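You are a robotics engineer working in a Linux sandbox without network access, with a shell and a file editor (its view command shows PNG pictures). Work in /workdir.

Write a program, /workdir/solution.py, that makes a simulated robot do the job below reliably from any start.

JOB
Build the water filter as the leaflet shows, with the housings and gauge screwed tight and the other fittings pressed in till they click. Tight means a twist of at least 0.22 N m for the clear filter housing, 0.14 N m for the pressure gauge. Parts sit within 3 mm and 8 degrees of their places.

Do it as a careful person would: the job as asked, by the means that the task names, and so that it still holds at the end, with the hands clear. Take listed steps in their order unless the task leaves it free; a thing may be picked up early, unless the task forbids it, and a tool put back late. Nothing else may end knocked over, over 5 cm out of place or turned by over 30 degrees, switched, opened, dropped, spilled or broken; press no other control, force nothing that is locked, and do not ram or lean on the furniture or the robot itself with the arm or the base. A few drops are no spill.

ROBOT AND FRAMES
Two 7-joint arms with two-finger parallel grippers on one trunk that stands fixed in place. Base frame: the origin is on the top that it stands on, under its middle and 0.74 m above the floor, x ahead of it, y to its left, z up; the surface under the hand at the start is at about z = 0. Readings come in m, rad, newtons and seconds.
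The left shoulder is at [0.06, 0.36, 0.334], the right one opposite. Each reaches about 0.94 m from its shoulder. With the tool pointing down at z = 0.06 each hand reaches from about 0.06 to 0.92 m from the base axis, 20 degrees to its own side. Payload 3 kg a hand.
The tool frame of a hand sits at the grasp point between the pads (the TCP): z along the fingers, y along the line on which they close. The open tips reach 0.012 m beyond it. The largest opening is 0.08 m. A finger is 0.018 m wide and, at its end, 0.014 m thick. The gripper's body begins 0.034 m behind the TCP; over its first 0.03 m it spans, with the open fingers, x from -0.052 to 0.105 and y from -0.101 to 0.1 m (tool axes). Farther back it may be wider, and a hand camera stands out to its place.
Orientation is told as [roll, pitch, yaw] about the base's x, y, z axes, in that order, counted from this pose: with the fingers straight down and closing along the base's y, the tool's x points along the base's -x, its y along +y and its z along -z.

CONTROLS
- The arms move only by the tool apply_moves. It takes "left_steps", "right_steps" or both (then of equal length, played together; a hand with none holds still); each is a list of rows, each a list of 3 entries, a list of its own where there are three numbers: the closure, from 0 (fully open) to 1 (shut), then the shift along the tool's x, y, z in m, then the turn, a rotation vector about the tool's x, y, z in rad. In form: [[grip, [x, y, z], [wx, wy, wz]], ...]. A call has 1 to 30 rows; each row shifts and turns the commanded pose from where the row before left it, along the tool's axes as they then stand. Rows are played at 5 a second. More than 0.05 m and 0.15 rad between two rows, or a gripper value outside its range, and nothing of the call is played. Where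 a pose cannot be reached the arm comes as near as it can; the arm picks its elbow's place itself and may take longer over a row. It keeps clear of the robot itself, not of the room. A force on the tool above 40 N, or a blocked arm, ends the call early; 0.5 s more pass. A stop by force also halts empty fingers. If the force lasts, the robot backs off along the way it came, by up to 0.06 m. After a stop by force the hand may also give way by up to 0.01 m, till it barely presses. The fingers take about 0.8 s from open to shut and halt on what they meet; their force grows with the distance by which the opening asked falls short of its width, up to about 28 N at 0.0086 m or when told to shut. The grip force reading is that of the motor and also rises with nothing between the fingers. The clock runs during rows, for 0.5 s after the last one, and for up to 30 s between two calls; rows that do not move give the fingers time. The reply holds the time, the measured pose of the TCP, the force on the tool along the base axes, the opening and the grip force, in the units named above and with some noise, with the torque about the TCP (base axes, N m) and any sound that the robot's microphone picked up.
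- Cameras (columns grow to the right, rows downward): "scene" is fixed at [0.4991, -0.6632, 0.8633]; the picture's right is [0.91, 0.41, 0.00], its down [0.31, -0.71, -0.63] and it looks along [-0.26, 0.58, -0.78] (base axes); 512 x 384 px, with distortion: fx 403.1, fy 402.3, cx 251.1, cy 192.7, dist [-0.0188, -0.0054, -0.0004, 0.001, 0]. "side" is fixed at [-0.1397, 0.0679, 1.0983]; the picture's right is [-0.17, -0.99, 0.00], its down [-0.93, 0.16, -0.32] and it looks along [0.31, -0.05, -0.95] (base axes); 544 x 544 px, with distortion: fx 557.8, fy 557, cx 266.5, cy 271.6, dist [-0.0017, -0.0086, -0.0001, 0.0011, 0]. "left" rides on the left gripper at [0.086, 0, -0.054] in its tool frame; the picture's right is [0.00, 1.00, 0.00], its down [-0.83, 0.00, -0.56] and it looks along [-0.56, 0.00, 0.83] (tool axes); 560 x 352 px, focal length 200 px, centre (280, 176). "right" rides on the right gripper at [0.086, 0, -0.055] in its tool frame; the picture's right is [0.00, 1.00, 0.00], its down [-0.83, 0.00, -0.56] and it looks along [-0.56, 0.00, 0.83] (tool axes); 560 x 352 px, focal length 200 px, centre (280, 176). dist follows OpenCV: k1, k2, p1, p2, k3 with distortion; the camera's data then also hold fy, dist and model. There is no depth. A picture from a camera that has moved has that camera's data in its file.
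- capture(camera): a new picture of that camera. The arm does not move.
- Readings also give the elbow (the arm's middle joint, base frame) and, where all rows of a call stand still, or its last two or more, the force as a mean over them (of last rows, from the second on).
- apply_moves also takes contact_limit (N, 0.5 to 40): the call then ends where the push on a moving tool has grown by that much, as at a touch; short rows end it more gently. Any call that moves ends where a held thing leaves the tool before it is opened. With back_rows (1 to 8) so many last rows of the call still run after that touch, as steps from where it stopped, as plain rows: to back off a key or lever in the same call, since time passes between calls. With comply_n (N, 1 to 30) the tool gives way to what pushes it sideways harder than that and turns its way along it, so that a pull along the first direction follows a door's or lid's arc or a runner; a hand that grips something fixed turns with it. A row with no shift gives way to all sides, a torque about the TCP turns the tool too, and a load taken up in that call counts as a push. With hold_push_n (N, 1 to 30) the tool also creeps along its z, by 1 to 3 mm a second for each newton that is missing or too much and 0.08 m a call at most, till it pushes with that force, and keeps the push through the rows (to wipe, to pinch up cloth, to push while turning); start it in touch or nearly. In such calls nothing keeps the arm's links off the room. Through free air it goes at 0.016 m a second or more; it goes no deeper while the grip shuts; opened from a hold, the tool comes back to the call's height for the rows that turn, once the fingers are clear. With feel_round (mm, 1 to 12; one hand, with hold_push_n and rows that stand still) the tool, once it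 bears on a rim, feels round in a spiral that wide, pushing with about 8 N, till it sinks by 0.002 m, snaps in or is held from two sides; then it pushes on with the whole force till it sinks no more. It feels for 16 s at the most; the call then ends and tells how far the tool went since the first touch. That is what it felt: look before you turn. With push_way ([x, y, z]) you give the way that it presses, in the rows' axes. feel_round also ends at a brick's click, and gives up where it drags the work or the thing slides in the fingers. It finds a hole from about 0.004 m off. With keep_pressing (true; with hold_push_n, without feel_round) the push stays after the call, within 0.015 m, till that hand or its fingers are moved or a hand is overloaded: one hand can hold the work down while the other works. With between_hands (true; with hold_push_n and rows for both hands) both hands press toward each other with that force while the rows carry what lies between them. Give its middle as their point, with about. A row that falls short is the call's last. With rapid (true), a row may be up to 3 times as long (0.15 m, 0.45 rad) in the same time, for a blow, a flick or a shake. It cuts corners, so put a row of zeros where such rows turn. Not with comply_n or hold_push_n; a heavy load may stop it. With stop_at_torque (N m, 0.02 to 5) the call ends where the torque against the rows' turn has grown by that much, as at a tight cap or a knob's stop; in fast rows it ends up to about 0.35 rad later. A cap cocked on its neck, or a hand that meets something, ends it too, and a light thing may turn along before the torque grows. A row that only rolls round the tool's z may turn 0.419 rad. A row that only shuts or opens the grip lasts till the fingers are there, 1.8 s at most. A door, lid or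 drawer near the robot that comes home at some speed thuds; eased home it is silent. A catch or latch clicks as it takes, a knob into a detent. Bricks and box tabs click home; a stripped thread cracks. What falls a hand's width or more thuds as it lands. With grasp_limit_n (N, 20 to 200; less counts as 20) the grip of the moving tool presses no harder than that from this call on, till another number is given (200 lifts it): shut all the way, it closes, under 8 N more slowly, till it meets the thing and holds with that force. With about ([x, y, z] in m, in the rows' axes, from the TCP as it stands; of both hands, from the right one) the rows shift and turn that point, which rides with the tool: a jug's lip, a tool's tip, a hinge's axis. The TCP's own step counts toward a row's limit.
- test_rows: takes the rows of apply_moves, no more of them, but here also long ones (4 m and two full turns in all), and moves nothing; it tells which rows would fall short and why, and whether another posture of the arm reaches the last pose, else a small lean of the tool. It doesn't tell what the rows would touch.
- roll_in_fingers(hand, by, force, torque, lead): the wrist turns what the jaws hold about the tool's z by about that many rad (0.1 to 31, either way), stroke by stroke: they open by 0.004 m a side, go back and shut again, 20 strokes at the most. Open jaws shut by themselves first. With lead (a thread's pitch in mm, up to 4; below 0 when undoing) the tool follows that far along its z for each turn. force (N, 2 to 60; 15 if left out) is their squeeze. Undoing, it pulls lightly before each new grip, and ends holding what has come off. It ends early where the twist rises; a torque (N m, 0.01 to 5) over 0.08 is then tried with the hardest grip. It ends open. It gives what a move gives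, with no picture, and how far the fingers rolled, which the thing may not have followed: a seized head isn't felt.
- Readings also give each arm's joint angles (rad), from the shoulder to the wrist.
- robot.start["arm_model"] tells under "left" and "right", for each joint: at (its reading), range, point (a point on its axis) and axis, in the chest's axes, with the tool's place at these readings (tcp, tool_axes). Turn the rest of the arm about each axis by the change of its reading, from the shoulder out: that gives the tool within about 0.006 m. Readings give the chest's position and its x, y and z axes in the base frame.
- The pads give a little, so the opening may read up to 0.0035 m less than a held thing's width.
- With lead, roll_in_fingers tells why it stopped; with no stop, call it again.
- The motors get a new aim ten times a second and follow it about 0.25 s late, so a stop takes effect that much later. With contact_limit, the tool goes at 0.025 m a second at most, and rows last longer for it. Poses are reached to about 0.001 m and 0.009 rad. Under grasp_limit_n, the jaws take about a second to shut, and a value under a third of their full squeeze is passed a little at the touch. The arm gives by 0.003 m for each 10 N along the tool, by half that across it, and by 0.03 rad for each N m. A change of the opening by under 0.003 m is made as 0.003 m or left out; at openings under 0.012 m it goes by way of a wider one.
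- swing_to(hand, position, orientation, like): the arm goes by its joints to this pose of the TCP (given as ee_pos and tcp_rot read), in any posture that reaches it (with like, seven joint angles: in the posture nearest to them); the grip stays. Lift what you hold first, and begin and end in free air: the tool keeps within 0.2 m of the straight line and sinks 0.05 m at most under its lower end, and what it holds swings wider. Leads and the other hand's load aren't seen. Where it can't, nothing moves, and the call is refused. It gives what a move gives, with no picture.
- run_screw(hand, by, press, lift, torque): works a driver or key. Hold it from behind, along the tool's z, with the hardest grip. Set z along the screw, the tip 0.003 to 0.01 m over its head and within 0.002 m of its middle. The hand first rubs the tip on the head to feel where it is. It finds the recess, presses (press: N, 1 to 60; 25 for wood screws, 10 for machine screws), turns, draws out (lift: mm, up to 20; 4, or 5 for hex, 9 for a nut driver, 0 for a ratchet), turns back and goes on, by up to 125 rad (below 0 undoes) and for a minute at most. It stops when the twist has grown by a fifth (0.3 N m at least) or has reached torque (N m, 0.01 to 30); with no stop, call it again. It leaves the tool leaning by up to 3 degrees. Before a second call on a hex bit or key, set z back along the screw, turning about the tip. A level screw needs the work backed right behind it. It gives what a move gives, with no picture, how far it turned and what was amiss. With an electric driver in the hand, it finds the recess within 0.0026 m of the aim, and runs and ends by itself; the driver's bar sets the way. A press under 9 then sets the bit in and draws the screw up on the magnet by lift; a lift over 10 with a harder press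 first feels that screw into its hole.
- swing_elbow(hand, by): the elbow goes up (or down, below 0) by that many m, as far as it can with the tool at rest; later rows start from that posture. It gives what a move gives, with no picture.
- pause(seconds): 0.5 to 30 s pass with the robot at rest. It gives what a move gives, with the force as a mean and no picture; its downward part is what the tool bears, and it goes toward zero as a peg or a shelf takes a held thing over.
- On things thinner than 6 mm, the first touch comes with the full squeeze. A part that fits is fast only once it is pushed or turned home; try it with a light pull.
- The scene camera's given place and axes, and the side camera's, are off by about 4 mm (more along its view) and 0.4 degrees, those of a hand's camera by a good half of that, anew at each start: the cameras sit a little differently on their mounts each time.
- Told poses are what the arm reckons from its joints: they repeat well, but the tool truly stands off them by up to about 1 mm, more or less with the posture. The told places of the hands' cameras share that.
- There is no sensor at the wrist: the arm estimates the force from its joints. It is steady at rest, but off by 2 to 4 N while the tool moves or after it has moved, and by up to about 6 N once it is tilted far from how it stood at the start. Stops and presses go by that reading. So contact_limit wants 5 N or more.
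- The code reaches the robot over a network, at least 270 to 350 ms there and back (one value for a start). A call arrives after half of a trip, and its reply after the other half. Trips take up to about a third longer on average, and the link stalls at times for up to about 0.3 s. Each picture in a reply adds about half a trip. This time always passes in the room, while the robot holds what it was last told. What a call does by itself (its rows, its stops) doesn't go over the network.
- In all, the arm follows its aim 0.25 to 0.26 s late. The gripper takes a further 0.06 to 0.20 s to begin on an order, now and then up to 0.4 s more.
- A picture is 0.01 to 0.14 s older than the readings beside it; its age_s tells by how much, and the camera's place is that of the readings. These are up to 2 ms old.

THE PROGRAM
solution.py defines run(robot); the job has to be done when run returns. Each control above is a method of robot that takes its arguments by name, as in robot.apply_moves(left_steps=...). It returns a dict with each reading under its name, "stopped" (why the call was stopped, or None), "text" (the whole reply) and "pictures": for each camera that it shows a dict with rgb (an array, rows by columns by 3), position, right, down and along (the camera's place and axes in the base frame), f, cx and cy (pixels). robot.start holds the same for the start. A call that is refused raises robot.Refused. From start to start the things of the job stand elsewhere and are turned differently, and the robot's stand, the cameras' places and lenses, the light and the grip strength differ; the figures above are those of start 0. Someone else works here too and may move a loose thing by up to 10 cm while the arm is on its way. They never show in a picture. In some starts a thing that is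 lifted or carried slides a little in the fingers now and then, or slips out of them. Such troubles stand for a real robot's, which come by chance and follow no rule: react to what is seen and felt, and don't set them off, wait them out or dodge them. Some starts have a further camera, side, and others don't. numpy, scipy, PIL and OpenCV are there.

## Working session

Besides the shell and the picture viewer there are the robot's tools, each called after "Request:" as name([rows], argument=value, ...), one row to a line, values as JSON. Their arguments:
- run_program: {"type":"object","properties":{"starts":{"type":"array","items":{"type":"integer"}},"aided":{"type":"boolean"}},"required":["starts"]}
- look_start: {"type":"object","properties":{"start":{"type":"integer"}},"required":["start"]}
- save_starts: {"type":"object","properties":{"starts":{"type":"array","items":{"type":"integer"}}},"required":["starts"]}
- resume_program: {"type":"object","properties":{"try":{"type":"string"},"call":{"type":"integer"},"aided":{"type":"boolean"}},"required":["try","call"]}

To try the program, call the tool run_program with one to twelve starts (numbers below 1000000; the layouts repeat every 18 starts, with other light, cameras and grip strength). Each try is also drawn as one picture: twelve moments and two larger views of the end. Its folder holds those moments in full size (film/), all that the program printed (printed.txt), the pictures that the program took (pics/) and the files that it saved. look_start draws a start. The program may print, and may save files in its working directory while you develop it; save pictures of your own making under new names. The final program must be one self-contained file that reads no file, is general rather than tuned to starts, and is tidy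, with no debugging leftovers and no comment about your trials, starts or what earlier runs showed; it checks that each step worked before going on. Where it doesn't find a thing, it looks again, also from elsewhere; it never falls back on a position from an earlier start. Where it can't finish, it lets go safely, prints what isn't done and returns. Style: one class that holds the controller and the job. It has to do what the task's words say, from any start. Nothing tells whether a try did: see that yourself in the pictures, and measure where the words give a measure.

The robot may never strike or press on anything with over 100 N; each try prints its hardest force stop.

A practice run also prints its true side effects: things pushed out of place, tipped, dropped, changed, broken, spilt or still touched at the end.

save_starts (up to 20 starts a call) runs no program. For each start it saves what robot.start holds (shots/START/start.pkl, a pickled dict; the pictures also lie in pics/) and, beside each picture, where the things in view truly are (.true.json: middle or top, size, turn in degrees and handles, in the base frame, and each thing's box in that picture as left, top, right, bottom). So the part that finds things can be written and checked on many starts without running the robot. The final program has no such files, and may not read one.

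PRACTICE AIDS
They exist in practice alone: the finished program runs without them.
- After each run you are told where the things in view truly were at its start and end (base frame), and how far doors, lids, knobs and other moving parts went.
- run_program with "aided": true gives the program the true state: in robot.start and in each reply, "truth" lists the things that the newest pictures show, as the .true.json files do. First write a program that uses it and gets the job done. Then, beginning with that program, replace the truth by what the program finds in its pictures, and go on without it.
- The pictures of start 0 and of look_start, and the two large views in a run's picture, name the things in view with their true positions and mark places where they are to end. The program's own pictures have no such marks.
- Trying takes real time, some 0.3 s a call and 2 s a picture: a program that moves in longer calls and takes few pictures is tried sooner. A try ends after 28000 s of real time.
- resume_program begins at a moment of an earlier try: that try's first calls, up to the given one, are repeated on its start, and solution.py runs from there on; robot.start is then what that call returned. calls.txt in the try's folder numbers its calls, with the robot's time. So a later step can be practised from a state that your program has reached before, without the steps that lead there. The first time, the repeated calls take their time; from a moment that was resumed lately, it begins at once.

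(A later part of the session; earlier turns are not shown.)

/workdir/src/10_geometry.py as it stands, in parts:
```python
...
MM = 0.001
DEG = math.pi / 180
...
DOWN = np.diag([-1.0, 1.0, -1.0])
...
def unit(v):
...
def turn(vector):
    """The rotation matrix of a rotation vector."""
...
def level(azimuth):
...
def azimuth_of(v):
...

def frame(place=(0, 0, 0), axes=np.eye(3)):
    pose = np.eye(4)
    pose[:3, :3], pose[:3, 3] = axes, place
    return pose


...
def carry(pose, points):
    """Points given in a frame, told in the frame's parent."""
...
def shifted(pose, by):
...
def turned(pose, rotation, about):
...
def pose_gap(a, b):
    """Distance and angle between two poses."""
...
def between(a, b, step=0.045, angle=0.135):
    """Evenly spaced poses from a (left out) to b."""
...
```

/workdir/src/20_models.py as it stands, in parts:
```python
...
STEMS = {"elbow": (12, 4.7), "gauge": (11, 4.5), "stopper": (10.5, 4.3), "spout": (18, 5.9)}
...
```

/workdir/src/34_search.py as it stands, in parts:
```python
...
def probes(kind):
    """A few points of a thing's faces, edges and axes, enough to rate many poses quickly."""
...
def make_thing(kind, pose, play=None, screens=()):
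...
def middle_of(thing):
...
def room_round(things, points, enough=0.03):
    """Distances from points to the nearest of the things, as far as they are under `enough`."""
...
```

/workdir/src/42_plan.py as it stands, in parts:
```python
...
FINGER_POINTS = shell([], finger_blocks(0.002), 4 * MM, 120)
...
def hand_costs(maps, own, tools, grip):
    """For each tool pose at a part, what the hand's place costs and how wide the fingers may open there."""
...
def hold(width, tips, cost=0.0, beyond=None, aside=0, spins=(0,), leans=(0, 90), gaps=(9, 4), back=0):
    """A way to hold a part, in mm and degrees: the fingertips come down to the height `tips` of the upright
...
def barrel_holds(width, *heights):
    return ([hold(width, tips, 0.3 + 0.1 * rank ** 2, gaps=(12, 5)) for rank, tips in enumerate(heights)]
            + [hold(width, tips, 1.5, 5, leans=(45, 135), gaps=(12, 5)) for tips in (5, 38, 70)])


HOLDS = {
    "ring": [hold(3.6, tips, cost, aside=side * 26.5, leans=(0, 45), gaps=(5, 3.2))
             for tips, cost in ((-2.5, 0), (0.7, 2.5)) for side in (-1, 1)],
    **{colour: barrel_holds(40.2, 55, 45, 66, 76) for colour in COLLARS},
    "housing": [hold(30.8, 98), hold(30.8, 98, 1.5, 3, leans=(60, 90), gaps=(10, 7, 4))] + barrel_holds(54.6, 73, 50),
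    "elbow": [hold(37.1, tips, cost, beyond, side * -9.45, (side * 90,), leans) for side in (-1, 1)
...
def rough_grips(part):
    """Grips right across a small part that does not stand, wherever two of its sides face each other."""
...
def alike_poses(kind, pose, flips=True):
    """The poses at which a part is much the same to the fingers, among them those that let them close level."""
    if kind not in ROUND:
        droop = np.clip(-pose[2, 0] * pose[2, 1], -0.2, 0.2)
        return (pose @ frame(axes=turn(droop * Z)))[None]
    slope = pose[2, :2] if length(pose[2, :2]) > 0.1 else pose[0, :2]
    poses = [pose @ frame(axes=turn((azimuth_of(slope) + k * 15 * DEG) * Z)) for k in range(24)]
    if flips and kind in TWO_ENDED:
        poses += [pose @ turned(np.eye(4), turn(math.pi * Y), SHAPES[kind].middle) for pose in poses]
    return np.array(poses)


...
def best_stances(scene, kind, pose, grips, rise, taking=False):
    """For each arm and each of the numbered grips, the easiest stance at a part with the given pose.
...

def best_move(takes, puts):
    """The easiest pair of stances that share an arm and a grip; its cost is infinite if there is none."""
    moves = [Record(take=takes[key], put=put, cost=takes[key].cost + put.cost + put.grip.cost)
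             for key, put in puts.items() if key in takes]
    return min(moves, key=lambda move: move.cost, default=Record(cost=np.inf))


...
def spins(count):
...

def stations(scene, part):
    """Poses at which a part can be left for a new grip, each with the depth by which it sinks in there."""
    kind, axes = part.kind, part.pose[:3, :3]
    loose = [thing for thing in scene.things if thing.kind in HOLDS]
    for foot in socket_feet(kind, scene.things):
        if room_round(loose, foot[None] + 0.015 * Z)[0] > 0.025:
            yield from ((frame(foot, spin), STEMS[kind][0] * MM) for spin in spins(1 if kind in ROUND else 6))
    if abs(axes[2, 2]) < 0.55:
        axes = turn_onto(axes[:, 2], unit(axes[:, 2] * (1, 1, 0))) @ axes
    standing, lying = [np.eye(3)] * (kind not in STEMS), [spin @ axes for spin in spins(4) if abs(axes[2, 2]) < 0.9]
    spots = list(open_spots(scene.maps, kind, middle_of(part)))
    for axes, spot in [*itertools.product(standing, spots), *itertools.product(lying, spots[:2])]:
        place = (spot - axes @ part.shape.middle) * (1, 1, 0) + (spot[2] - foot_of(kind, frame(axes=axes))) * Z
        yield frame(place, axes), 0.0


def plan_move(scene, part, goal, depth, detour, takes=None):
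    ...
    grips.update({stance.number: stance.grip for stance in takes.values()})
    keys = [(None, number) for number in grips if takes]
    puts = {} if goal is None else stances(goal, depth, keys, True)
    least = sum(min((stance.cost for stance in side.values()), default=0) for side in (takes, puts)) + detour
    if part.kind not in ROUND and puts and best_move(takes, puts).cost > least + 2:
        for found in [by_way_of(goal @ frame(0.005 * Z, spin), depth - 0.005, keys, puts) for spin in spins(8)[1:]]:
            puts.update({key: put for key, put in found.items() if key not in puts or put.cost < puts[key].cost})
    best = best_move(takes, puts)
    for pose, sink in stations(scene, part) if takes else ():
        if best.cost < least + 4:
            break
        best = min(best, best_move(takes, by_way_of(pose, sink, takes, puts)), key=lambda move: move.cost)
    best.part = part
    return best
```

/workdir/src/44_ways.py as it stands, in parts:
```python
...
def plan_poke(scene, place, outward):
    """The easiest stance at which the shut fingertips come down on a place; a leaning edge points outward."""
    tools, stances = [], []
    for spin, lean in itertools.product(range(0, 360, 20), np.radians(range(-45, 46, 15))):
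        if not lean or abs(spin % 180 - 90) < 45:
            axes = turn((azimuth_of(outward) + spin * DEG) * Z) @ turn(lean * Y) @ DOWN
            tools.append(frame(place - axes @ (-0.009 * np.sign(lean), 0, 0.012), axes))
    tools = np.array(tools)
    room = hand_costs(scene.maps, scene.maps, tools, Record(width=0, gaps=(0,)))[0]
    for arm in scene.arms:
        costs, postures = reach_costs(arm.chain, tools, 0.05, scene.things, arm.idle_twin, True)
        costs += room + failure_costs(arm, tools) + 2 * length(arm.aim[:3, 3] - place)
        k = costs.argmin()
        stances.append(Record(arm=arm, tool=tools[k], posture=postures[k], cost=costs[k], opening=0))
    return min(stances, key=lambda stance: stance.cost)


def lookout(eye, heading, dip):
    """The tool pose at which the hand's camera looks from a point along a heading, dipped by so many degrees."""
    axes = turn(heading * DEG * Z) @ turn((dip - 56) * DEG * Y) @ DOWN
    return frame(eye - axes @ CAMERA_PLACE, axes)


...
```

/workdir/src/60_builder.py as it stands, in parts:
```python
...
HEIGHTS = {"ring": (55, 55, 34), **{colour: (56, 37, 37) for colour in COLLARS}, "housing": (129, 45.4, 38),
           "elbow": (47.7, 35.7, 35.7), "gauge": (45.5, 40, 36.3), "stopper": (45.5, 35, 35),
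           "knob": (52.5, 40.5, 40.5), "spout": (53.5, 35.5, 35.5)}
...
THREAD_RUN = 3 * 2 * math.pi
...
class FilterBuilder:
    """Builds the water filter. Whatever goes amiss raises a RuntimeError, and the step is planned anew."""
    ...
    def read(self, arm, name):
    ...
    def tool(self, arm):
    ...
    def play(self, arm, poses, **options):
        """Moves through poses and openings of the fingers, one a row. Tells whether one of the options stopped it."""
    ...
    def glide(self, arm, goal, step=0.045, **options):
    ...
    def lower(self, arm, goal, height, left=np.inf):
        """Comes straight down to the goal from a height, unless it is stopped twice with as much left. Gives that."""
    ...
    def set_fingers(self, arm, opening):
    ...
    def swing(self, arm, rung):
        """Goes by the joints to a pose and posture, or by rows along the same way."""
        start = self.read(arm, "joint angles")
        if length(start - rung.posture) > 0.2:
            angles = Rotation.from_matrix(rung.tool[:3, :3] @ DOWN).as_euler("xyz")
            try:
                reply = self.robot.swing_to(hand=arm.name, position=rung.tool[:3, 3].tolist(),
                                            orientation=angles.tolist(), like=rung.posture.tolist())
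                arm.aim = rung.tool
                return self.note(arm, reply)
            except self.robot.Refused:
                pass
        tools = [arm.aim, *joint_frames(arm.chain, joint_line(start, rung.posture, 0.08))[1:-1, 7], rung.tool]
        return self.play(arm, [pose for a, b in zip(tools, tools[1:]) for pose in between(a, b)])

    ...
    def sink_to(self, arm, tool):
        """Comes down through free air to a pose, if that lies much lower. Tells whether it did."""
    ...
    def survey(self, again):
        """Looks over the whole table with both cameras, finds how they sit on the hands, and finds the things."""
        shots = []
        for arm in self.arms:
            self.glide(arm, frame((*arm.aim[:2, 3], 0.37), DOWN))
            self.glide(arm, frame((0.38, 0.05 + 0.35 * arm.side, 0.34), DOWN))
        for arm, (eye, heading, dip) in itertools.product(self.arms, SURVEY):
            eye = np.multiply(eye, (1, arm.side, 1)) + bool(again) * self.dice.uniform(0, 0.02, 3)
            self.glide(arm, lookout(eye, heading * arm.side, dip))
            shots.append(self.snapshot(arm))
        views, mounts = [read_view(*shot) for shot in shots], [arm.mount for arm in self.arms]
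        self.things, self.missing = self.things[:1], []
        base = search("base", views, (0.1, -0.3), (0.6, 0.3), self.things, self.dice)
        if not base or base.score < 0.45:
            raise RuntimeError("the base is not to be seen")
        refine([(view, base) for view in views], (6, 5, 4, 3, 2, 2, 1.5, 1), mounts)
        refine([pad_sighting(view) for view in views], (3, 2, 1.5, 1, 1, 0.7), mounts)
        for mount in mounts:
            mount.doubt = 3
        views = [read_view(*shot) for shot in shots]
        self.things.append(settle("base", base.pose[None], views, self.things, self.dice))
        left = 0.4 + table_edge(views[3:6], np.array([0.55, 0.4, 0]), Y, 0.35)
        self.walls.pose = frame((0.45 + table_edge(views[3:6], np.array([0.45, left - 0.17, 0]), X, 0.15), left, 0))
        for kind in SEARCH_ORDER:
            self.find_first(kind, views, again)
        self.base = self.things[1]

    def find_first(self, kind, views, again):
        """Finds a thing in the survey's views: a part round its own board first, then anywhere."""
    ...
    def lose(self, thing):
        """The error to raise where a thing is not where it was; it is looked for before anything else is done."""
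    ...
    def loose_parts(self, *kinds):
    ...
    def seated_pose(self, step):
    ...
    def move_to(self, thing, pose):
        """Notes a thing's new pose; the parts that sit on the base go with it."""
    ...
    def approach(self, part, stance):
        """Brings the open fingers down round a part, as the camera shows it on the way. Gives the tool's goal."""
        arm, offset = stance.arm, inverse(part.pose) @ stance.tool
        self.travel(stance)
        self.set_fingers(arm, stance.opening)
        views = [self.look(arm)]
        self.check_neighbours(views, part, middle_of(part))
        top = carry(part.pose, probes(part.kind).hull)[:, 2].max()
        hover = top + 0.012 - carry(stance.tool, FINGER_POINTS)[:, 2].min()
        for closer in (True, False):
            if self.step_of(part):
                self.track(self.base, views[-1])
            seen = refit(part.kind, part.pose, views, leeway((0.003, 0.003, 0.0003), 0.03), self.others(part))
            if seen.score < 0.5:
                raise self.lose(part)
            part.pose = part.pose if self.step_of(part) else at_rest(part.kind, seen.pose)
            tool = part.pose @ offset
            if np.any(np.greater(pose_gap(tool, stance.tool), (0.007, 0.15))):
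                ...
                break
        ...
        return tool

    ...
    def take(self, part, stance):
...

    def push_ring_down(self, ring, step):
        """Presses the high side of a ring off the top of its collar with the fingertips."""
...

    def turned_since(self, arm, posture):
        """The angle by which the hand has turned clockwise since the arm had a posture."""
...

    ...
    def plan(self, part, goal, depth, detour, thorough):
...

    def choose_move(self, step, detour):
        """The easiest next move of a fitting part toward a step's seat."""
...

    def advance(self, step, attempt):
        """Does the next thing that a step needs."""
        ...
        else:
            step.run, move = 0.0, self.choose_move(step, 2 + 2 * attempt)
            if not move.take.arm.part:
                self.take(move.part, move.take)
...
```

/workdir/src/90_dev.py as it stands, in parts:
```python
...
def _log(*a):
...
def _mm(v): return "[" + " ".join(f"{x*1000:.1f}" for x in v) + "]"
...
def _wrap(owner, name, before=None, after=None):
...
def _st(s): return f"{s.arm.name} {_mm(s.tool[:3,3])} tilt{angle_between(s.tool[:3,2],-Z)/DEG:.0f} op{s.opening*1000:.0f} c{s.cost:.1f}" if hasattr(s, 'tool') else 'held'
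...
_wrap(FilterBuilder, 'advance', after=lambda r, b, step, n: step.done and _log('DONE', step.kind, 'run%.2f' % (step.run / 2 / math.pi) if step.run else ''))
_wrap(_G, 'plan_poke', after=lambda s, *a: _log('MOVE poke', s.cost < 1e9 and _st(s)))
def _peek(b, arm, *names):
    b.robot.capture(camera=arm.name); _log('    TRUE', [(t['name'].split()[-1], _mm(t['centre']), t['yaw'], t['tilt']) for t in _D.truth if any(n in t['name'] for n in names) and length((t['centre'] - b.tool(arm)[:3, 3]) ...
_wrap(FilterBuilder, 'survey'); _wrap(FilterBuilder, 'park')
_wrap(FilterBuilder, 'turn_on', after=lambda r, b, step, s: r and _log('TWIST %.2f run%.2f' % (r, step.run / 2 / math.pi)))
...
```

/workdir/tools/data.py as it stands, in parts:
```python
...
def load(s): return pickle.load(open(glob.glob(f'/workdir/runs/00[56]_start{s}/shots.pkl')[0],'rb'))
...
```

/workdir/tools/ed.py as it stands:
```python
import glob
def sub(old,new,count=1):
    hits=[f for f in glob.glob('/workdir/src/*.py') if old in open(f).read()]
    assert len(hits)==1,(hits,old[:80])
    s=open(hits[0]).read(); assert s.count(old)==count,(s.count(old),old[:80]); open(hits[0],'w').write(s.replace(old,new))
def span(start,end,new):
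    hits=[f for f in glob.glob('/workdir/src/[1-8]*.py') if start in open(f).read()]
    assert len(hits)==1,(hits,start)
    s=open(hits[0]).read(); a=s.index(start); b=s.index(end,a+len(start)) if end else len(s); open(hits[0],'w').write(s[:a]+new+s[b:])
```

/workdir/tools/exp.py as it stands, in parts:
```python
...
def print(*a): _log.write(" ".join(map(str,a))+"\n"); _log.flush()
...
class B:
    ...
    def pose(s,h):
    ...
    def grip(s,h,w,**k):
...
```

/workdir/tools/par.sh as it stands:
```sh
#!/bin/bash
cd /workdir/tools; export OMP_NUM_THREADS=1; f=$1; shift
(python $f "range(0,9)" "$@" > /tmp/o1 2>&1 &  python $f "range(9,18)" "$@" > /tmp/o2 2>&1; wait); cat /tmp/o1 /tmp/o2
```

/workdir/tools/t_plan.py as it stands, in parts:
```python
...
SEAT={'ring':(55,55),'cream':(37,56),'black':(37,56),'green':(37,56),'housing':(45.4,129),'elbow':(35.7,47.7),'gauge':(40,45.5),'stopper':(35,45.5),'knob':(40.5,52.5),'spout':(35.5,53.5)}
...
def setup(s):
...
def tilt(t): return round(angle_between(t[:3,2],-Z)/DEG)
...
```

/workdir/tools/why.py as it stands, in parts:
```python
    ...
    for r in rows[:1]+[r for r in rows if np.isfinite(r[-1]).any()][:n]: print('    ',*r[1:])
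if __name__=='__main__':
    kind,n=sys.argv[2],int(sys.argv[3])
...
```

```bash
cd /workdir/tools; export OMP_NUM_THREADS=1; cat > /tmp/a.py <<'E'
from ed import *
sub('''def frame(place=(0, 0, 0)''','''def roll_pitch_yaw(axes):
    yaw = azimuth_of(axes[:, 0])
    rest = turn(-yaw * Z) @ axes
    return [math.atan2(-rest[1, 2], rest[1, 1]), math.atan2(-rest[2, 0], rest[0, 0]), yaw]


def frame(place=(0, 0, 0)''')
sub('''            angles = Rotation.from_matrix(rung.tool[:3, :3] @ DOWN).as_euler("xyz")
            try:
                reply = self.robot.swing_to(hand=arm.name, position=rung.tool[:3, 3].tolist(),
                                            orientation=angles.tolist(), like=rung.posture.tolist())''','''            try:
                reply = self.robot.swing_to(hand=arm.name, position=rung.tool[:3, 3].tolist(),
                                            orientation=roll_pitch_yaw(rung.tool[:3, :3] @ DOWN),
                                            like=rung.posture.tolist())''')
sub('''        return (pose @ frame(axes=turn(droop * Z)))[None]''','''        return np.array([pose @ frame(axes=turn(droop * Z))] + [pose] * bool(abs(droop) > 0.03))''')
sub('''[hold(width, tips, 1.5, 5, leans=(45, 135), gaps=(12, 5)) for tips in (5, 38, 70)]''','''[hold(width, tips, 1.5, 4, leans=(45, 135), gaps=(12, 8, 5)) for tips in (5, 38, 70)]''')
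E
python < /tmp/a.py; ./par.sh t_plan.py
```

```text
0 28s  ri: ri:R45/45=9~ ri:R45/45=14*~ cr: bl: gr: ho: ho: ho: el:XXXXX ga:R51/0=12*S>L30/30=4 st:R30/30=8 kn:L8/0=13*>R15/75=9 sp:
1 29s  ri: ri: ri: cr: bl: gr: ho: ho: ho:L12/0=9>L15/75=5 el:L47/42=11S>L30/30=3 ga: st: kn: sp:
2 31s  ri: ri: ri: cr: bl: gr: ho: ho: ho: el:L45/45=19*~S>L45/45=4 ga: st: kn: sp:
3 42s  ri: ri: ri: cr: bl: gr: ho: ho: ho:R30/90=17*~ el:L29/60=19*~S>R10/10=6 ga: st: kn: sp:
4 21s  ri: ri: ri:L45/45=6~ cr: bl: gr: ho: ho: ho: el:L26/66=19*S>R10/10=6 ga: st: kn: sp:
5 41s  ri: ri: ri: cr: bl: gr: ho: ho:L1/0=9~P>L15/75=5 ho:L34/15=19*~P>L0/90=5 el:L32/60=12S>L25/25=4 ga: st: kn: sp:
6 48s  ri: ri:L45/45=8~ ri:R15/15=9*~ cr: bl: gr: ho: ho:L1/90=7~ ho:L15/90=10~ el:L54/36=15*S>R15/15=7* ga: st: kn: sp:
7 19s  ri: ri: ri: cr: bl: gr: ho: ho: ho: el:R15/74=14*~P>R45/45=4 ga: st: kn: sp:
8 17s  ri: ri: ri: cr: bl: gr: ho: ho: ho:R19/15=10~P>L45/45=5 el:L9/60=10S>L20/20=4 ga: st: kn: sp:
9 44s  ri: ri: ri: cr: bl: gr: ho: ho: ho: el:R0/0=20*>L30/60=14*S>R36/36=4 ga: st: kn:L39/60=12*~>R30/30=2 sp:
10 38s  ri: ri: ri:R45/45=7~ cr: bl: gr: ho: ho: ho:L22/75=8 el:L28/60=13*S>R10/10=2 ga: st: kn:R50/75=13*~ sp:
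11 32s  ri: ri: ri: cr: bl: gr: ho: ho: ho: el:L15/10=26*~>L30/60=14*S>L30/30=5 ga: st: kn: sp:
12 26s  ri: ri: ri: cr: bl: gr: ho: ho: ho:L15/75=6 el:L32/60=16*~S>R25/25=2 ga: st:R9/75=8 kn: sp:
13 23s  ri: ri:L45/45=7~ ri:R15/15=11~ cr: bl: gr: ho: ho: ho: el:L25/66=15*S>L30/30=5 ga: st: kn: sp:
14 37s  ri: ri: ri: cr: bl: gr: ho: ho: ho: el:L37/45=23*~>L30/60=13*S>R25/25=2 ga: st: kn: sp:
15 31s  ri: ri: ri: cr: bl: gr: ho: ho: ho: el:R31/60=14*S>L45/45=5 ga: st: kn: sp:
16 15s  ri: ri: ri: cr: bl: gr: ho: ho: ho: el:L32/60=10S>R30/30=2 ga: st: kn: sp:
17 38s  ri: ri: ri: cr: bl: gr: ho: ho:L2/0=8P>R15/75=5 ho:L2/0=8~P>L15/75=5 el:L28/66=16*S>L45/45=4 ga: st: kn: sp:
```

```bash
cd /workdir/tools; sed -n 125,262p ../src/10_geometry.py | grep -n "def \|\"\"\"" ; cat ../src/34_search.py ../src/36_track.py
```

```text
4:def pipe(points, radius, colour):
8:def block(low, high, colour=None, within=np.eye(4), edges=True):
9:    """A box between two corners, in mm."""
14:def make_shape(rods=(), blocks=(), step=3 * MM):
15:    """A union of rods and blocks, with points every `step` along its sharp edges."""
16:    def spread(span, least=1):
52:def cast(shape, eye, rays, shrink=0.0):
53:    """For each ray and solid: how many ray lengths from the eye it is first met (inf for a miss)."""
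77:def outline(shape, eye):
78:    """Points and tangents of a shape's edges and silhouettes from an eye point, and which of them it shows."""
95:def clearance(shape, points):
96:    """Signed distances to a shape from points in its frame."""
113:def skin(shape, count):
114:    """About `count` points spread over a shape's open faces, with their normals, areas and colours."""


# --------------------------------------------------------- finding things

CLEAR_SCORE = {"base": 1.5, "leaflet": 1.6, "grey board": 1.3, "blue board": 1.45, "spout": 1.45, "elbow": 1.5}
PLAIN = ("white", "steel", "black")
MOUNT_DOUBT = (0.003, 0.003)


def grain_map(view):
    """How strongly, and along which doubled angle, edges run near each pixel."""
    xx, yy, xy = (cv2.transform(a * b, np.ones((1, 3))) for a, b in
                  ((view.slope_x, view.slope_x), (view.slope_y, view.slope_y), (view.slope_x, view.slope_y)))
    scale = view.free / (1.3 * cv2.GaussianBlur(xx + yy, (0, 0), 2.5) + 2 * view.faint ** 2)
    return cv2.GaussianBlur(cv2.merge([(yy - xx) * scale, -2 * xy * scale]), (0, 0), 1.2)


def read_view(picture, mount, tool, opening):
    view = make_view(picture, mount, tool, opening)
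    view.tones, view.grain = tone_map(view), grain_map(view)
    return view


@functools.lru_cache(None)
def probes(kind):
    """A few points of a thing's faces, edges and axes, enough to rate many poses quickly."""
    shape = SHAPES[kind]
    faces = skin(shape, 400)
    colours, picks, weights = np.array(faces.colours), [], []
    for colour in sorted(set(faces.colours) - {None}):
        own = np.flatnonzero(colours == colour)
        share = len(own) / len(colours)
        chosen = own[np.unique(np.linspace(0, len(own) - 1, 8 + int(90 * share)).astype(int))]
        picks += list(chosen)
        weights += [(share + 0.18) / len(chosen)] * len(chosen)
    main = "white" if kind == "gauge" else max(set(colours[picks]), key=list(colours).count)
    stride = 1 + (len(shape.points) + 2 * len(shape.side_rod)) // 110
    rims, side_rod = shape.points[::stride], shape.side_rod[::stride]
    ways = np.array([way for way in itertools.product((-1, 0, 1), repeat=3) if any(way)])
    open_to = np.array([cast(shape, shape.middle + way, rims - shape.middle - way, 0.15 * MM).min(1) > 1 for way in ways])
    return Record(points=faces.points[picks], normals=faces.normals[picks], weights=np.array(weights) / sum(weights),
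                  colours=colours[picks], main_colour=main, hull=np.vstack([faces.points[::4], rims]), rims=rims,
                  rim_ways=shape.tangents[::stride], ways=ways / np.linalg.norm(ways, axis=1)[:, None], open_to=open_to,
                  spine=shape.start[side_rod] + shape.axis[side_rod] * shape.side_height[::stride, None], side_rod=side_rod)


def rate_poses(kind, poses, views):
    """How well the colours and edges of the views agree with the thing at each pose; about 1 at best."""
    shape, probe = SHAPES[kind], probes(kind)
    total, weight = np.zeros(len(poses)), np.full(len(poses), 1e-6)
    tangents = np.float32(np.vstack([probe.rim_ways] + [shape.axis[probe.side_rod]] * 2).T)
    for view in views:
        height, width = view.tones.shape
        seen = inverse(camera_pose(view))[:3] @ poses
        eyes = np.float32(-np.einsum("nij,ni->nj", seen[:, :, :3], seen[:, :, 3]))
        turns, shifts = np.split(np.float32(lens_of(view) @ seen), [3], axis=2)

        def places(points):
            x, y, z = (turns @ np.float32(points) + shifts).transpose(1, 0, 2)
            x, y = x / np.maximum(z, 1e-3), y / np.maximum(z, 1e-3)
            return x, y, np.int32(y.clip(0, height - 1) + 0.5) * width + np.int32(x.clip(0, width - 1) + 0.5)

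        tones = view.tones.ravel()[places(probe.points.T)[2]]
        facing = np.maximum(eyes @ probe.normals.T - np.sum(probe.points * probe.normals, 1), 0) * probe.weights
        match = np.empty(tones.shape, np.float32)
        for colour in set(probe.colours):
            match[:, probe.colours == colour] = TONE_TABLE[colour][tones[:, probe.colours == colour]]
        shown = facing * (tones != UNSEEN) / (facing.sum(1, keepdims=True) + 1e-9)

        across = np.cross(shape.axis, eyes[:, None] - shape.start)
        across = (across * (shape.radius / (np.linalg.norm(across, axis=2) + 1e-9))[..., None])[:, probe.side_rod]
        edges = np.concatenate([np.broadcast_to(probe.rims, (len(poses),) + probe.rims.shape),
                                probe.spine + across, probe.spine - across], 1)
        x, y, index = places(edges.transpose(0, 2, 1))
        dx, dy, dz = (turns @ tangents).transpose(1, 0, 2)
        dx, dy = dx - x * dz, dy - y * dz
        run = np.hypot(dx, dy) + 1e-9
        grain = view.grain.reshape(-1, 2)[index]
        along = (grain[..., 0] * (dx * dx - dy * dy) + grain[..., 1] * 2 * dx * dy) / run ** 2
        run[:, :len(probe.rims)] *= probe.open_to[np.argmax((eyes - shape.middle) @ probe.ways.T, 1)]

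        nearness = 1 / np.linalg.norm(eyes - shape.middle, axis=1).clip(0.15) ** 2
        total += nearness * (0.5 * np.sum(shown * match, 1) + np.sum(run * along, 1) / run.sum(1))
        weight += nearness * (0.1 + 0.9 * shown.sum(1))
    return total / weight


def floor_under(points, things):
    """The height of the base's deck for points over it, else that of the table."""
    bases = [thing for thing in things if thing.kind == "base"]
    return DECK * MM * (room_round(bases, points * (1, 1, 0) + 0.02 * Z, 0.005) < 0.005)


def twins_of(kind, things):
    """The middles of the known things that could be taken for one of this kind."""
    return [middle_of(thing) for thing in things if thing.kind == kind or {thing.kind, kind} == set(SOCKETS)]


def patches(kind, views, low, high, others):
    """Yields clusters of points at which the views agree on the thing's main colour, the likeliest first."""
    reach, colour = SHAPES[kind].reach, probes(kind).main_colour
    step, top = max(0.003, reach / 15), 1.6 * min(reach, 0.06)
    heights = np.arange(0.005, top + DECK * MM * (kind not in FURNITURE), top / 8)
    columns, rows = np.int32((np.subtract(high, low)[:2]) / step) + 1
    spots = np.stack(np.meshgrid(low[0] + step * np.arange(columns), low[1] + step * np.arange(rows), heights), -1)
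    bulky = ("housing", "leaflet", *COLLARS) + ("base",) * (colour in PLAIN)
    hulls = [carry(thing.pose, probes(thing.kind).hull) for thing in others if thing.kind in bulky]
    tally = np.zeros((rows, columns, len(heights), 2), np.float32)
    for view in views:
        bare = view.free.copy()
        for corners in hulls:
            corners = corners[local(camera_pose(view), corners)[:, 2] > 0.03]
            if len(corners):
                cv2.fillConvexPoly(bare, cv2.convexHull(np.int32(project(view, corners))), 0)
        camera = lens_of(view) @ inverse(camera_pose(view))[:3]
        image = cv2.merge([TONE_TABLE[colour][view.tones] * bare, bare])
        for k, height in enumerate(heights):
            plane = camera @ np.array([[step, 0, low[0]], [0, step, low[1]], [0, 0, height], [0, 0, 1]])
            tally[:, :, k] += cv2.warpPerspective(image, plane, (columns, rows), flags=cv2.WARP_INVERSE_MAP | cv2.INTER_LINEAR)
    votes = (tally[..., 0] / (tally[..., 1] + 0.5)) ** 2
    likely = votes > 0.05
    votes[likely] *= room_round([t for t in others if "board" not in t.kind], spots[likely]) > 0.004
    votes[likely] *= spots[likely][:, 2] < floor_under(spots[likely], others) + top
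    for twin in twins_of(kind, others):
        votes *= np.linalg.norm(spots[..., :2] - twin[:2], axis=3) > (0.14 if kind in SOCKETS else 0.04)
    wider = cv2.getStructuringElement(cv2.MORPH_ELLIPSE, (2 * int(1.1 * reach / step) + 1,) * 2)
    peaks = cv2.morphologyEx(cv2.GaussianBlur(votes, (0, 0), 0.25 * reach / step), cv2.MORPH_TOPHAT, wider).max(2)
    while peaks.max() > 0.005:
        away = np.linalg.norm(spots[..., 0, :2] - spots[np.unravel_index(peaks.argmax(), peaks.shape)][0, :2], axis=2)
        peaks[away < reach] = 0
        yield spots[away < 0.8 * reach].reshape(-1, 3), votes[away < 0.8 * reach].ravel().astype(float) ** 2 + 1e-9


def scatter(kind, spots, votes, count, others, dice):
    """Random poses of a thing at rest that pass through the spots."""
    probe = probes(kind)
    yaw, spin = dice.uniform(-math.pi, math.pi, (2, count))
    draw = dice.random(count) * (kind not in FURNITURE)
    tilt = np.where(draw < 0.25, 0, np.where(draw < 0.65, math.pi / 2, np.arccos(dice.uniform(-1, 1, count))))
    spin = np.where(draw < 0.65, np.sign(spin) * tilt, spin)
    yaw = yaw / 5 - math.pi / 2 if kind in FURNITURE and kind != "base" else yaw
    poses = np.tile(np.eye(4), (count, 1, 1))
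    poses[:, :3, :3] = Rotation.from_euler("ZYZ", np.column_stack([yaw, tilt, spin])).as_matrix()
    anchors = dice.choice(probe.points[probe.colours == probe.main_colour], (12, count)).mean(0)
    through = dice.choice(spots, (12, count), p=votes / votes.sum()).mean(0)
    poses[:, :3, 3] = through - np.einsum("nij,nj->ni", poses[:, :3, :3], anchors)
    poses[:, 2, 3] += floor_under(through, others) + dice.uniform(0, 0.016, count) - foot_of(kind, poses)
    poses[:, 2, 3] *= kind not in FURNITURE
    return poses


def foot_of(kind, poses):
    return (poses[..., 2, :3] @ probes(kind).hull.T).min(-1) + poses[..., 2, 3]


def landmarks(kind, poses):
    """Points of a thing that tell its poses apart, whatever its turn about a round axis."""
    shape = SHAPES[kind]
    ways = [Z, -Z] + [X] * (kind not in ROUND)
    return (poses[:, :3, :3] @ (shape.middle + 0.7 * shape.reach * np.array(ways)).T + poses[:, :3, 3:]).reshape(len(poses), -1)


def climb(kind, poses, rate, dice, keep=15, rounds=11):
    """Improves the best of the poses by ever smaller random steps. Gives a few unlike ones, the best first."""
    shape, flat = SHAPES[kind], kind in FURNITURE
    scores = rate(poses)
    for stage in np.linspace(0, 1, rounds):
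        marks, open_scores, best = landmarks(kind, poses), scores.copy(), []
        while len(best) < keep * 0.2 ** stage and np.isfinite(open_scores.max()):
            best.append(open_scores.argmax())
            open_scores[np.linalg.norm(marks - marks[best[-1]], axis=1) < 0.6 * shape.reach] = -np.inf
        poses, scores = poses[best], scores[best]
        if stage == 1:
            return poses
        young = np.repeat(poses, 14 * keep // max(len(poses), keep // 3), 0)
        steps = 0.25 * 0.25 ** stage * dice.standard_t(3, (len(young), 6)) * (dice.random((len(young), 6)) < 0.6)
        steps *= (0.08, 0.08, 0, 0, 0, 0.5) if flat else np.append(shape.half.clip(0.012, 0.04), (1.3, 1.3, 1.3))
        change = np.tile(np.eye(4), (len(young), 1, 1))
        change[:, :3, :3] = Rotation.from_rotvec(steps[:, 3:]).as_matrix()
        pivots = dice.choice(probes(kind).points, (2, len(young))).mean(0)
        change[:, :3, 3] = steps[:, :3] + pivots - np.einsum("nij,nj->ni", change[:, :3, :3], pivots)
        young = young @ change
        poses, scores = np.concatenate([poses, young]), np.concatenate([scores, rate(young)])


def leeway(shift, spin, axes=np.eye(3)):
    """How far a pose may be off: metres along and radians about the given axes."""
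    return np.kron(np.eye(2), axes) * np.concatenate([np.ones(3) * shift, np.ones(3) * spin])


def refine(sightings, spreads=(2.5, 2, 1.5, 1, 1), mounts=()):
    """Moves things, and camera mounts, within their leeway till their outlines lie on the pictures' edges.

    A sighting is a view and a thing with shape, pose, leeway and screens. Each thing is also given
    `fit`, the share of its outline that lies on an edge, and `shown`, the length of that outline.
    """
    things = list({id(thing): thing for _, thing in sightings}.values())
    columns = {id(item): 6 * k + np.arange(6) for k, item in enumerate(things + list(mounts))}
    moved = np.zeros(6 * len(columns))
    for spread in spreads:
        stiffness, pull = np.eye(len(moved)), -moved
        for thing in things:
            thing.fit, thing.shown = 0.0, 1e-9
        for view, thing in sightings:
            points, pixels, normals = trace(view, thing.shape, thing.pose, thing.screens)
            if len(points) < 4:
                continue
            offsets, clear = find_edges(view, pixels, normals, spread)
            rates, camera = pixel_rates(view, points, normals), camera_pose(view)
            slopes = np.hstack([rates, np.cross(points - carry(thing.pose, thing.shape.middle), rates)]) @ thing.leeway
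            index = columns[id(thing)]
            if id(view.mount) in columns:
                turning = np.cross(points - camera[:3, 3], rates)
                slopes = np.hstack([slopes, -np.hstack([rates, turning]) @ leeway(*MOUNT_DOUBT, camera[:3, :3])])
                index = np.concatenate([index, columns[id(view.mount)]])
            weights = clear / (1 + (offsets / (0.6 * spread)) ** 2) ** 2 / (0.5 + spread) ** 2 * min(1, 150 / len(points))
            stiffness[np.ix_(index, index)] += slopes.T @ (slopes * weights[:, None])
            pull[index] += slopes.T @ (weights * offsets)
            zoom = np.linalg.norm(rates, axis=1) * MM
            thing.fit += np.sum(zoom * clear / (1 + (offsets / (0.8 + 0.3 * zoom)) ** 4))
            thing.shown += zoom.sum()
        step = np.linalg.solve(stiffness, pull)
        moved += step
        for thing in things:
            change = thing.leeway @ step[columns[id(thing)]]
            thing.pose = shifted(turned(thing.pose, turn(change[3:]), carry(thing.pose, thing.shape.middle)), change[:3])
            thing.fit /= thing.shown
        for mount in mounts:
            change = leeway(*MOUNT_DOUBT) @ step[columns[id(mount)]]
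            mount.error = mount.error @ frame(change[:3], turn(change[3:]))


def make_thing(kind, pose, play=None, screens=()):
    return Record(kind=kind, shape=SHAPES[kind], pose=pose, leeway=play, screens=list(screens), fit=0.0, shown=0.0)


def middle_of(thing):
    return carry(thing.pose, thing.shape.middle)


def room_round(things, points, enough=0.03):
    """Distances from points to the nearest of the things, as far as they are under `enough`."""
    room = np.full(len(points), enough)
    for thing in things:
        own = local(thing.pose, points)
        near = np.flatnonzero(np.all(np.abs(own - thing.shape.middle) < thing.shape.half + enough, 1))
        if len(near):
            room[near] = np.minimum(room[near], clearance(thing.shape, own[near]))
    return room


def best_views(views, place, count=5):
    ranked = sorted(views, key=lambda view: length(camera_pose(view)[:3, 3] - place) + (not in_sight(view, place[None])[0]))
    return ranked[:count]


def socket_feet(kind, things):
    """Where the foot of a fitting is when it stands in one of the boards' sockets."""
    stem, radius = STEMS.get(kind, (0, 0))
    return [carry(thing.pose, np.array([x, y, top - stem]) * MM) for thing in things
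            for x, y, top, bore in SOCKETS.get(thing.kind, ()) if 0 < bore - radius < 1]


def likely_poses(kind, things, dice):
    """Guesses for the things whose colour alone does not give them away."""
    if kind == "leaflet":
        return [frame((x, y, 0), turn(yaw * Z)) for x, y, yaw in dice.uniform((0.45, -0.2, -1.75), (0.75, 0.3, -1.4), (600, 3))]
    return [frame(foot, turn(spin * Z) @ turn(0.06 * Y)) for foot in socket_feet(kind, things)
            for spin in np.arange(0, 2 * math.pi, 0.1) if kind == "spout"]


def resting(kind, others):
    """A rating of how natural poses are for a thing at rest, and the leeway that it has there."""
    feet = np.reshape(socket_feet(kind, others), (-1, 1, 3))
    twins = np.reshape(twins_of(kind, others), (-1, 1, 3))
    apart = 0.22 if kind in SOCKETS else 0.02 if kind == "ring" else 0.045

    def natural(poses):
        foot, middles = foot_of(kind, poses), poses[:, :3, :3] @ SHAPES[kind].middle + poses[:, :3, 3]
        floor, upright = floor_under(middles, others), poses[:, 2, 2] > 0.98
        afloat = np.clip(foot - floor - 0.018, 0, 0.005) + np.maximum(-0.002 - foot, 0)
        averted = (poses[:, 0, 1] < 0.7) * (kind in FURNITURE[1:])
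        propped = (middles[:, 2] > floor + 0.04) * ~upright * (kind == "spout")
        socketed = np.exp(-np.sum((poses[:, :3, 3] - feet) ** 2, 2) / 0.003 ** 2).sum(0) * upright
        taken = np.sum(np.linalg.norm(middles - twins, axis=2) < apart, 0)
        return 0.03 * (poses[:, 2, 2] > 0.99) + 0.3 * socketed - 0.4 * propped - 20 * afloat - averted - taken

    return natural, leeway((0.01, 0.01, 0), 0.05 * Z) if kind in FURNITURE else leeway(0.004, 0.15)


def settle(kind, poses, views, others, dice, prior=None):
    """The thing at the best pose to be reached from the guesses, with a `score` of about 1 if it is there."""
    def rate(poses):
        return rate_poses(kind, poses, views) + natural(poses)

    natural, play = prior or resting(kind, others)
    views = best_views(views, carry(poses.mean(0), SHAPES[kind].middle), 10 if kind == "leaflet" else 5)
    found = [make_thing(kind, pose, play, others) for pose in climb(kind, poses, rate, dice)]
    for thing in found:
        refine([(view, thing) for view in views])
        overlap = np.mean(room_round(others, carry(thing.pose, probes(kind).hull)) < -0.003)
        halo = middle_of(thing) + 1.2 * thing.shape.reach * np.array([level(k * math.pi / 8) for k in range(16)])
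        alike = np.mean([TONE_TABLE[probes(kind).main_colour][tones_at(view, halo)] for view in views])
        evidence = rate(thing.pose[None])[0] + thing.fit - 0.4 * alike
        thing.score = evidence / CLEAR_SCORE.get(kind, 1.75) - min(0.3, 2 * overlap)
    return max(found, key=lambda thing: thing.score)


def search(kind, views, low, high, others, dice, hints=(), tries=6):
    """Looks for a thing within an area, first at the hinted poses. Gives the best match, or None."""
    found = [settle(kind, np.array(hints), views, others, dice)] if len(hints) else []
    for spots, votes in itertools.islice(patches(kind, views, low, high, others), tries):
        if any(thing.score > 0.9 for thing in found):
            break
        found.append(settle(kind, scatter(kind, spots, votes, 600, others, dice), views, others, dice))
    best = max(found, key=lambda thing: thing.score, default=None)
    if best:
        again = scatter(kind, middle_of(best)[None], np.ones(1), 900 if best.score < 1 else 200, others, dice)
        flips = [best.pose @ turned(np.eye(4), turn(math.pi * axis), best.shape.middle + slide * MM * Z)
                 for axis in ([Z] if kind in FURNITURE else [X, Y, Z, unit(X + Z), unit(X - Z)])
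                 for slide in (-14, -9, -4, 0, 4)]
        best = settle(kind, np.concatenate([again, flips, [best.pose]]), views, others, dice)
    return best


def pad_sighting(view):
    """The open fingers in their own camera's picture: they show how that camera sits on its mount."""
    pads = Record(shape=PAD_LINES, pose=view.tool, leeway=leeway(1e-4, 0), screens=[])
    return Record(**{**vars(view), "free": np.ones_like(view.free)}), pads


def table_edge(views, origin, outward, span):
    """How far from the origin the wooden top ends in one direction, judged over a strip to the left of that line."""
    steps = np.arange(0, 0.6, 0.004)
    spots = origin + steps[:, None, None] * outward + np.linspace(0, span, 40)[:, None] * np.cross(Z, outward)
    tones = np.array([tones_at(view, spots) for view in views])
    wooden = (TONE_TABLE["wood"] + TONE_TABLE["orange"])[tones] - 0.3 * (tones != UNSEEN)
    return steps[np.argmax(np.cumsum(wooden.sum((0, 2))))]


WIDE_SPREADS = (5, 4, 3, 2, 1.5, 1, 1)


def refit(kind, pose, views, play, screens=(), spreads=(3, 2.5, 2, 1.5, 1, 1)):
    """The thing as the views show it near a known pose, with a `score` of about 1 if it is there."""
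    thing = make_thing(kind, pose, play, screens)
    refine([(view, thing) for view in views], spreads)
    thing.score = (rate_poses(kind, thing.pose[None], views)[0] + thing.fit) / CLEAR_SCORE.get(kind, 1.75)
    return thing


def refit_held(kind, pose, view, dice):
    """A held part as its hand's camera shows it. It may have slid down between the pads or turned in them."""
    def fitted(guess, slack):
        play = slack * leeway((0.0005, 0.0004, 0.0007), (0.01, 0.02, 0.015), axes)
        play[:3, 3:] = np.cross(play[3:, 3:].T, carry(guess, SHAPES[kind].middle) - pivot).T
        return refit(kind, guess, [view], play, (), (4, 3, 2.5, 2, 1.5, 1))

    def best_of(guesses):
        ranks = np.argsort(-rate_poses(kind, guesses, [view]))[[0, 3, 10]]
        return max((fitted(guess, 2) for guess in guesses[ranks]), key=lambda thing: thing.score)

    across, pivot = view.tool[:3, 1], view.tool[:3, 3]
    ahead = unit(np.cross(across, Z))
    axes = np.column_stack([ahead, across, np.cross(ahead, across)])
    hold_left = carry(pose, probes(kind).hull)[:, 2].max() - carry(view.tool, FINGER_POINTS)[:, 2].min()
    drops = dice.uniform(-0.001, np.clip(hold_left, 0.004, 0.035), 700) * dice.choice((0.3, 1), 700)
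    slides = np.array([shifted(turned(pose, turn(angle * across), pivot), axes @ (forth, 0, -drop))
                       for drop, (forth, angle) in zip(drops, dice.standard_t(2, (700, 2)) * (0.001, 0.03))])
    far = np.linalg.norm(landmarks(kind, slides) - landmarks(kind, pose[None]), axis=1) > 0.007
    kept, stayed, slid = fitted(pose, 1), best_of(slides[~far]), best_of(slides[far])
    if slid.score > max(kept.score, stayed.score) + 0.06:
        return slid
    return stayed if stayed.score > kept.score + (0.1 if kind == "ring" else 0.22) else kept


def refit_ring(seat, view, screens):
    """A ring round its collar as a view shows it: down on its seat, or hung up on one side."""
    middle = carry(seat, SHAPES["ring"].middle)
    askew = [shifted(turned(seat, turn(0.32 * level(k * math.pi / 6)), middle), 0.0085 * Z) for k in range(12)]
    down = refit("ring", seat, [view], leeway((0.001, 0.001, 0.0004), 0.01), screens)
    hung = max((refit("ring", pose, [view], leeway(0.001, 0.08), screens) for pose in askew), key=lambda ring: ring.fit)
    return hung if hung.fit > down.fit + 0.05 else down
```

```bash
cd /workdir/tools; export OMP_NUM_THREADS=1; cat > /tmp/a.py <<'E'
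from ed import *
sub('''def lookout(eye, heading, dip):''','''def plan_pushes(scene, thing, distance=0.036):
    """Stances from which the shut fingertips can push a thing along, each with its `shift` and likely `result`."""
    middle = middle_of(thing)
    hull = carry(thing.pose, probes(thing.kind).hull) - middle
    first = azimuth_of(thing.pose[:3, 0 if abs(thing.pose[2, 2]) > 0.7 else 2])
    height = hull[:, 2].min() + min(0.6 * np.ptp(hull[:, 2]), 0.018)
    stride, asides = (90, (-0.11, 0, 0.11)) if thing.kind == "base" else (45, (0,))
    for heading, aside in itertools.product(first + np.radians(range(0, 360, stride)), asides):
        way, left = level(heading), level(heading + 90 * DEG)
        place = middle + ((hull @ way).min() - 0.024) * way + aside * left + height * Z
        stance = plan_poke(scene, place, way) if abs(aside) < (hull @ left).max() else Record(cost=np.inf)
        if stance.cost < np.inf:
            tips = carry(stance.tool, FINGER_POINTS) - place
            stance.shift = (distance + 0.024 - (tips[tips[:, 2] < hull[:, 2].max() - height] @ way).max()) * way
            travel = distance / (1 + (aside / 0.085) ** 2)
            stance.result = shifted(turned(thing.pose, turn(-travel * aside / 0.085 ** 2 * Z), middle), travel * way)
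            yield stance


def lookout(eye, heading, dip):''')
sub('''def best_move(takes, puts):''','''def hardship(scene, part):
    """What it costs at least to have a hand at a part."""
    grips = dict(enumerate(grips_of(part.kind) + rough_grips(part)))
    stances = best_stances(scene, part.kind, part.pose, grips, 0.05).values()
    return min([30] + [stance.cost + stance.grip.cost for stance in stances])


def best_move(takes, puts):''')
sub('''def stations(scene, part):
    """Poses at which a part can be left for a new grip, each with the depth by which it sinks in there."""''','''def stations(scene, part, anyhow):
    """Poses at which a part can be left for a new grip, each with the depth by which it sinks in there.

    If it has to be left `anyhow`, there are also poses from which it may fall over.
    """''')
sub('''    standing, lying = [np.eye(3)] * (kind not in STEMS), [spin @ axes for spin in spins(4) if abs(axes[2, 2]) < 0.9]
''','''    standing = [np.eye(3)] * (kind not in STEMS)
    lying = [spin @ axes for spin in spins(4) if abs(axes[2, 2]) < 0.9 or anyhow]
''')
sub('''stations(scene, part) if takes''','''stations(scene, part, goal is None) if takes''')
sub('''    def turned_since(self, arm, posture):''','''    def nudge(self, thing, rate, limit):
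        """Pushes a thing a little with the fingertips, to where it is rated best, if that is under the limit."""
        was, pushes = thing.pose, list(plan_pushes(self.scene(), thing))
        for push in pushes:
            self.move_to(thing, push.result)
            maps, end = self.scene().maps, shifted(push.tool, 0.036 * unit(push.shift))
            push.cost = rate() + 0.2 * (push.cost + hand_costs(maps, maps, end[None], SHUT)[0][0])
        self.move_to(thing, was)
        push = min(pushes, key=lambda push: push.cost, default=Record(cost=np.inf))
        if push.cost < limit:
            arm, error = push.arm, RuntimeError(f"there is no room to push the {thing.kind}")
            self.come_to_poke(push)
            if self.lower(arm, push.tool, 0.03) < 0.002:
                self.glide(arm, shifted(arm.aim, push.shift), 0.004, contact_limit=33)
                self.move_to(thing, push.result)
                error = self.lose(thing)
            back = shifted(arm.aim, -0.012 * unit(push.shift))
            self.play(arm, between(arm.aim, back) + between(back, shifted(back, 0.05 * Z), 0.02))
            arm.failures.append(push.tool)
            raise error

    def turned_since(self, arm, posture):''')
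sub('''    def push_ring_down(self, ring, step):''','''    def come_to_poke(self, stance):
        self.travel(stance)
        self.set_fingers(stance.arm, 0)
        self.sink_to(stance.arm, shifted(stance.tool, 0.03 * Z))

    def push_ring_down(self, ring, step):''')
sub('''        self.travel(stance)
        self.set_fingers(arm, 0)
        self.sink_to(arm, shifted(stance.tool, 0.03 * Z))
        tool = self.track''','''        self.come_to_poke(stance)
        tool = self.track''')
sub('''tools, Record(width=0, gaps=(0,)))[0]''','''tools, SHUT)[0]''')
sub('''@functools.lru_cache(None)
def grips_of''','''SHUT = Record(width=0, gaps=(0,))


@functools.lru_cache(None)
def grips_of''')
sub('''}


SHUT =''','''}
SHUT =''')
span('''    def choose_move(self, step, detour):''','''    def advance(self''','''    def make_room(self, step):
        """Slides the base a little, well within its place, if the hand has too little room at a step's seat."""
        def rate(thorough=True):
            far = np.any(np.greater(pose_gap(self.base.pose, self.base.home), (0.04, 22 * DEG)))
            scene = self.scene(None, self.arms, thorough)
            return np.inf if far else hardship(scene, make_thing(step.kind, self.seat(step, 1)))

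        seat = self.seat(step, 1)[:3, 3]
        if room_round(self.loose_parts(*HOLDS), seat[None] + 0.015 * Z)[0] > 0.02 and rate(False) > 6 and rate() > 6:
            self.nudge(self.base, rate, rate() - 2)

    def choose_move(self, step, detour):
        """The easiest next move of a fitting part toward a step's seat, or failing that to somewhere else."""
        seat, depth = self.seat(step, 1), (HEIGHTS[step.kind][0] - HEIGHTS[step.kind][1]) * MM
        held = [arm.part for arm in self.arms if arm.part]
        for goal, thorough, enough in ((seat, False, 12), (seat, True, np.inf), (None, True, np.inf)):
            best = min((self.plan(part, goal if part.kind == step.kind else None, depth, detour, thorough)
                        for part in held or self.loose_parts(step.kind)), key=lambda move: move.cost)
            if best.cost < enough:
                break
        if not held and (best.cost == np.inf or best.take.cost > 25):
            self.nudge(best.part, lambda: hardship(self.scene(best.part), best.part), best.cost)
        if best.cost == np.inf:
            raise LookupError(f"there is no way to get the {step.kind} to its place")
        return best

''')
sub('''        else:
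            step.run, move = 0.0''','''        else:
            self.make_room(step)
            step.run, move = 0.0''')
sub('''        self.base = self.things[1]
''','''        self.base = self.things[1]
        self.base.home = self.base.pose
''')
sub('''_wrap(FilterBuilder, 'survey');''','''_wrap(FilterBuilder, 'come_to_poke', before=lambda b, s: _log('MOVE poke', _st(s), *([_mm(s.shift), _mm(s.result[:3, 3])] if hasattr(s, 'shift') else [])))
_wrap(FilterBuilder, 'survey');''')
sub('''_wrap(_G, 'plan_poke', after=lambda s, *a: _log('MOVE poke', s.cost < 1e9 and _st(s)))
''','')
E
python < /tmp/a.py; cat > t_nudge.py <<'E'
from why import *
exec(open('/workdir/src/60_builder.py').read())
def builder(s,kind):
    b=FilterBuilder(Record(start=load(s)['start'],Refused=KeyError)); arms,T=setup(s)
    order=list(SEAT); b.base=T[0]; b.base.home=b.base.pose; b.walls=T[-1]
    b.things=[t for t in T[:-1] if t.kind not in order[:order.index(kind)]]
    for st in b.steps:
        if order.index(st.kind)<order.index(kind):
            st.run=THREAD_RUN; st.part=make_thing(st.kind,b.seated_pose(st)); st.done=True; b.things.append(st.part)
    def poke(s): print('PUSH',s.arm.name,s.tool[:3,3]*1000,tilt(s.tool),s.shift*1000,s.result[:2,3]*1000,azimuth_of(s.result[:3,0])/DEG,s.cost); raise StopIteration
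    b.come_to_poke=poke
    return b,[s for s in b.steps if s.kind==kind][0]
if __name__=='__main__':
  for s in (0,4,6):
    b,st=builder(s,'elbow'); t=time.time()
    try: b.make_room(st)
    except StopIteration: pass
    print(s,time.time()-t)
  for s,kind,f in ((5,'housing',lambda t: abs(t.pose[2,2])<.5 and abs(t.pose[1,2])>.7),(14,'elbow',bool),(0,'ring',bool),(0,'knob',bool),(0,'gauge',bool)):
    b,st=builder(s,kind); t=time.time(); p=[t for t in b.things if t.kind==kind and f(t)][0]
    print(s,kind,middle_of(p)*1000,hardship(b.scene(p),p))
    try: b.nudge(p,lambda: hardship(b.scene(p),p),99)
    except StopIteration: pass
    print(s,time.time()-t)
E
python t_nudge.py
```

```text
PUSH left [ 312.9  -137.52   30.  ] 0 [ 3.72 39.91  0.  ] [213.36 -20.31] 6.4118009434264325 3.4930045875407636
0 3.1777503490448
4 0.5402522087097168
6 0.5239224433898926
5 housing [526.19 114.1   27.73] 11.510470718737572
PUSH right [474.92 113.47  30.  ] 0 [49.   0.6  0. ] [561.5  170.19] -179.21095866507545 30.162886622825194
5 2.018815755844116
14 elbow [496.68 289.33  10.89] 6.668942899628102
PUSH left [460.85 315.05  23.93] 0 [ 37.71 -27.06   0.  ] [515.6  287.31] -124.72571906269175 2.254284075299331
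14 2.873806953430176
0 ring [177.66 360.96  18.  ] 11.929333214206979
0 1.1187570095062256
0 knob [ 203.45 -182.69   14.39] 4.276242534020244
PUSH left [ 166.06 -202.3    31.43] 15 [42.01 15.45  0.  ] [ 233.26 -178.88] -21.62766406100523 2.534096790036224
0 2.3380987644195557
0 gauge [ 213.68 -355.21   21.81] 5.013643290810398
PUSH right [ 206.51 -405.41   40.85] 45 [ 7.34 40.73  0.  ] [ 212.55 -308.96] -154.11686297640892 5.203751072799657
0 2.104271650314331
```

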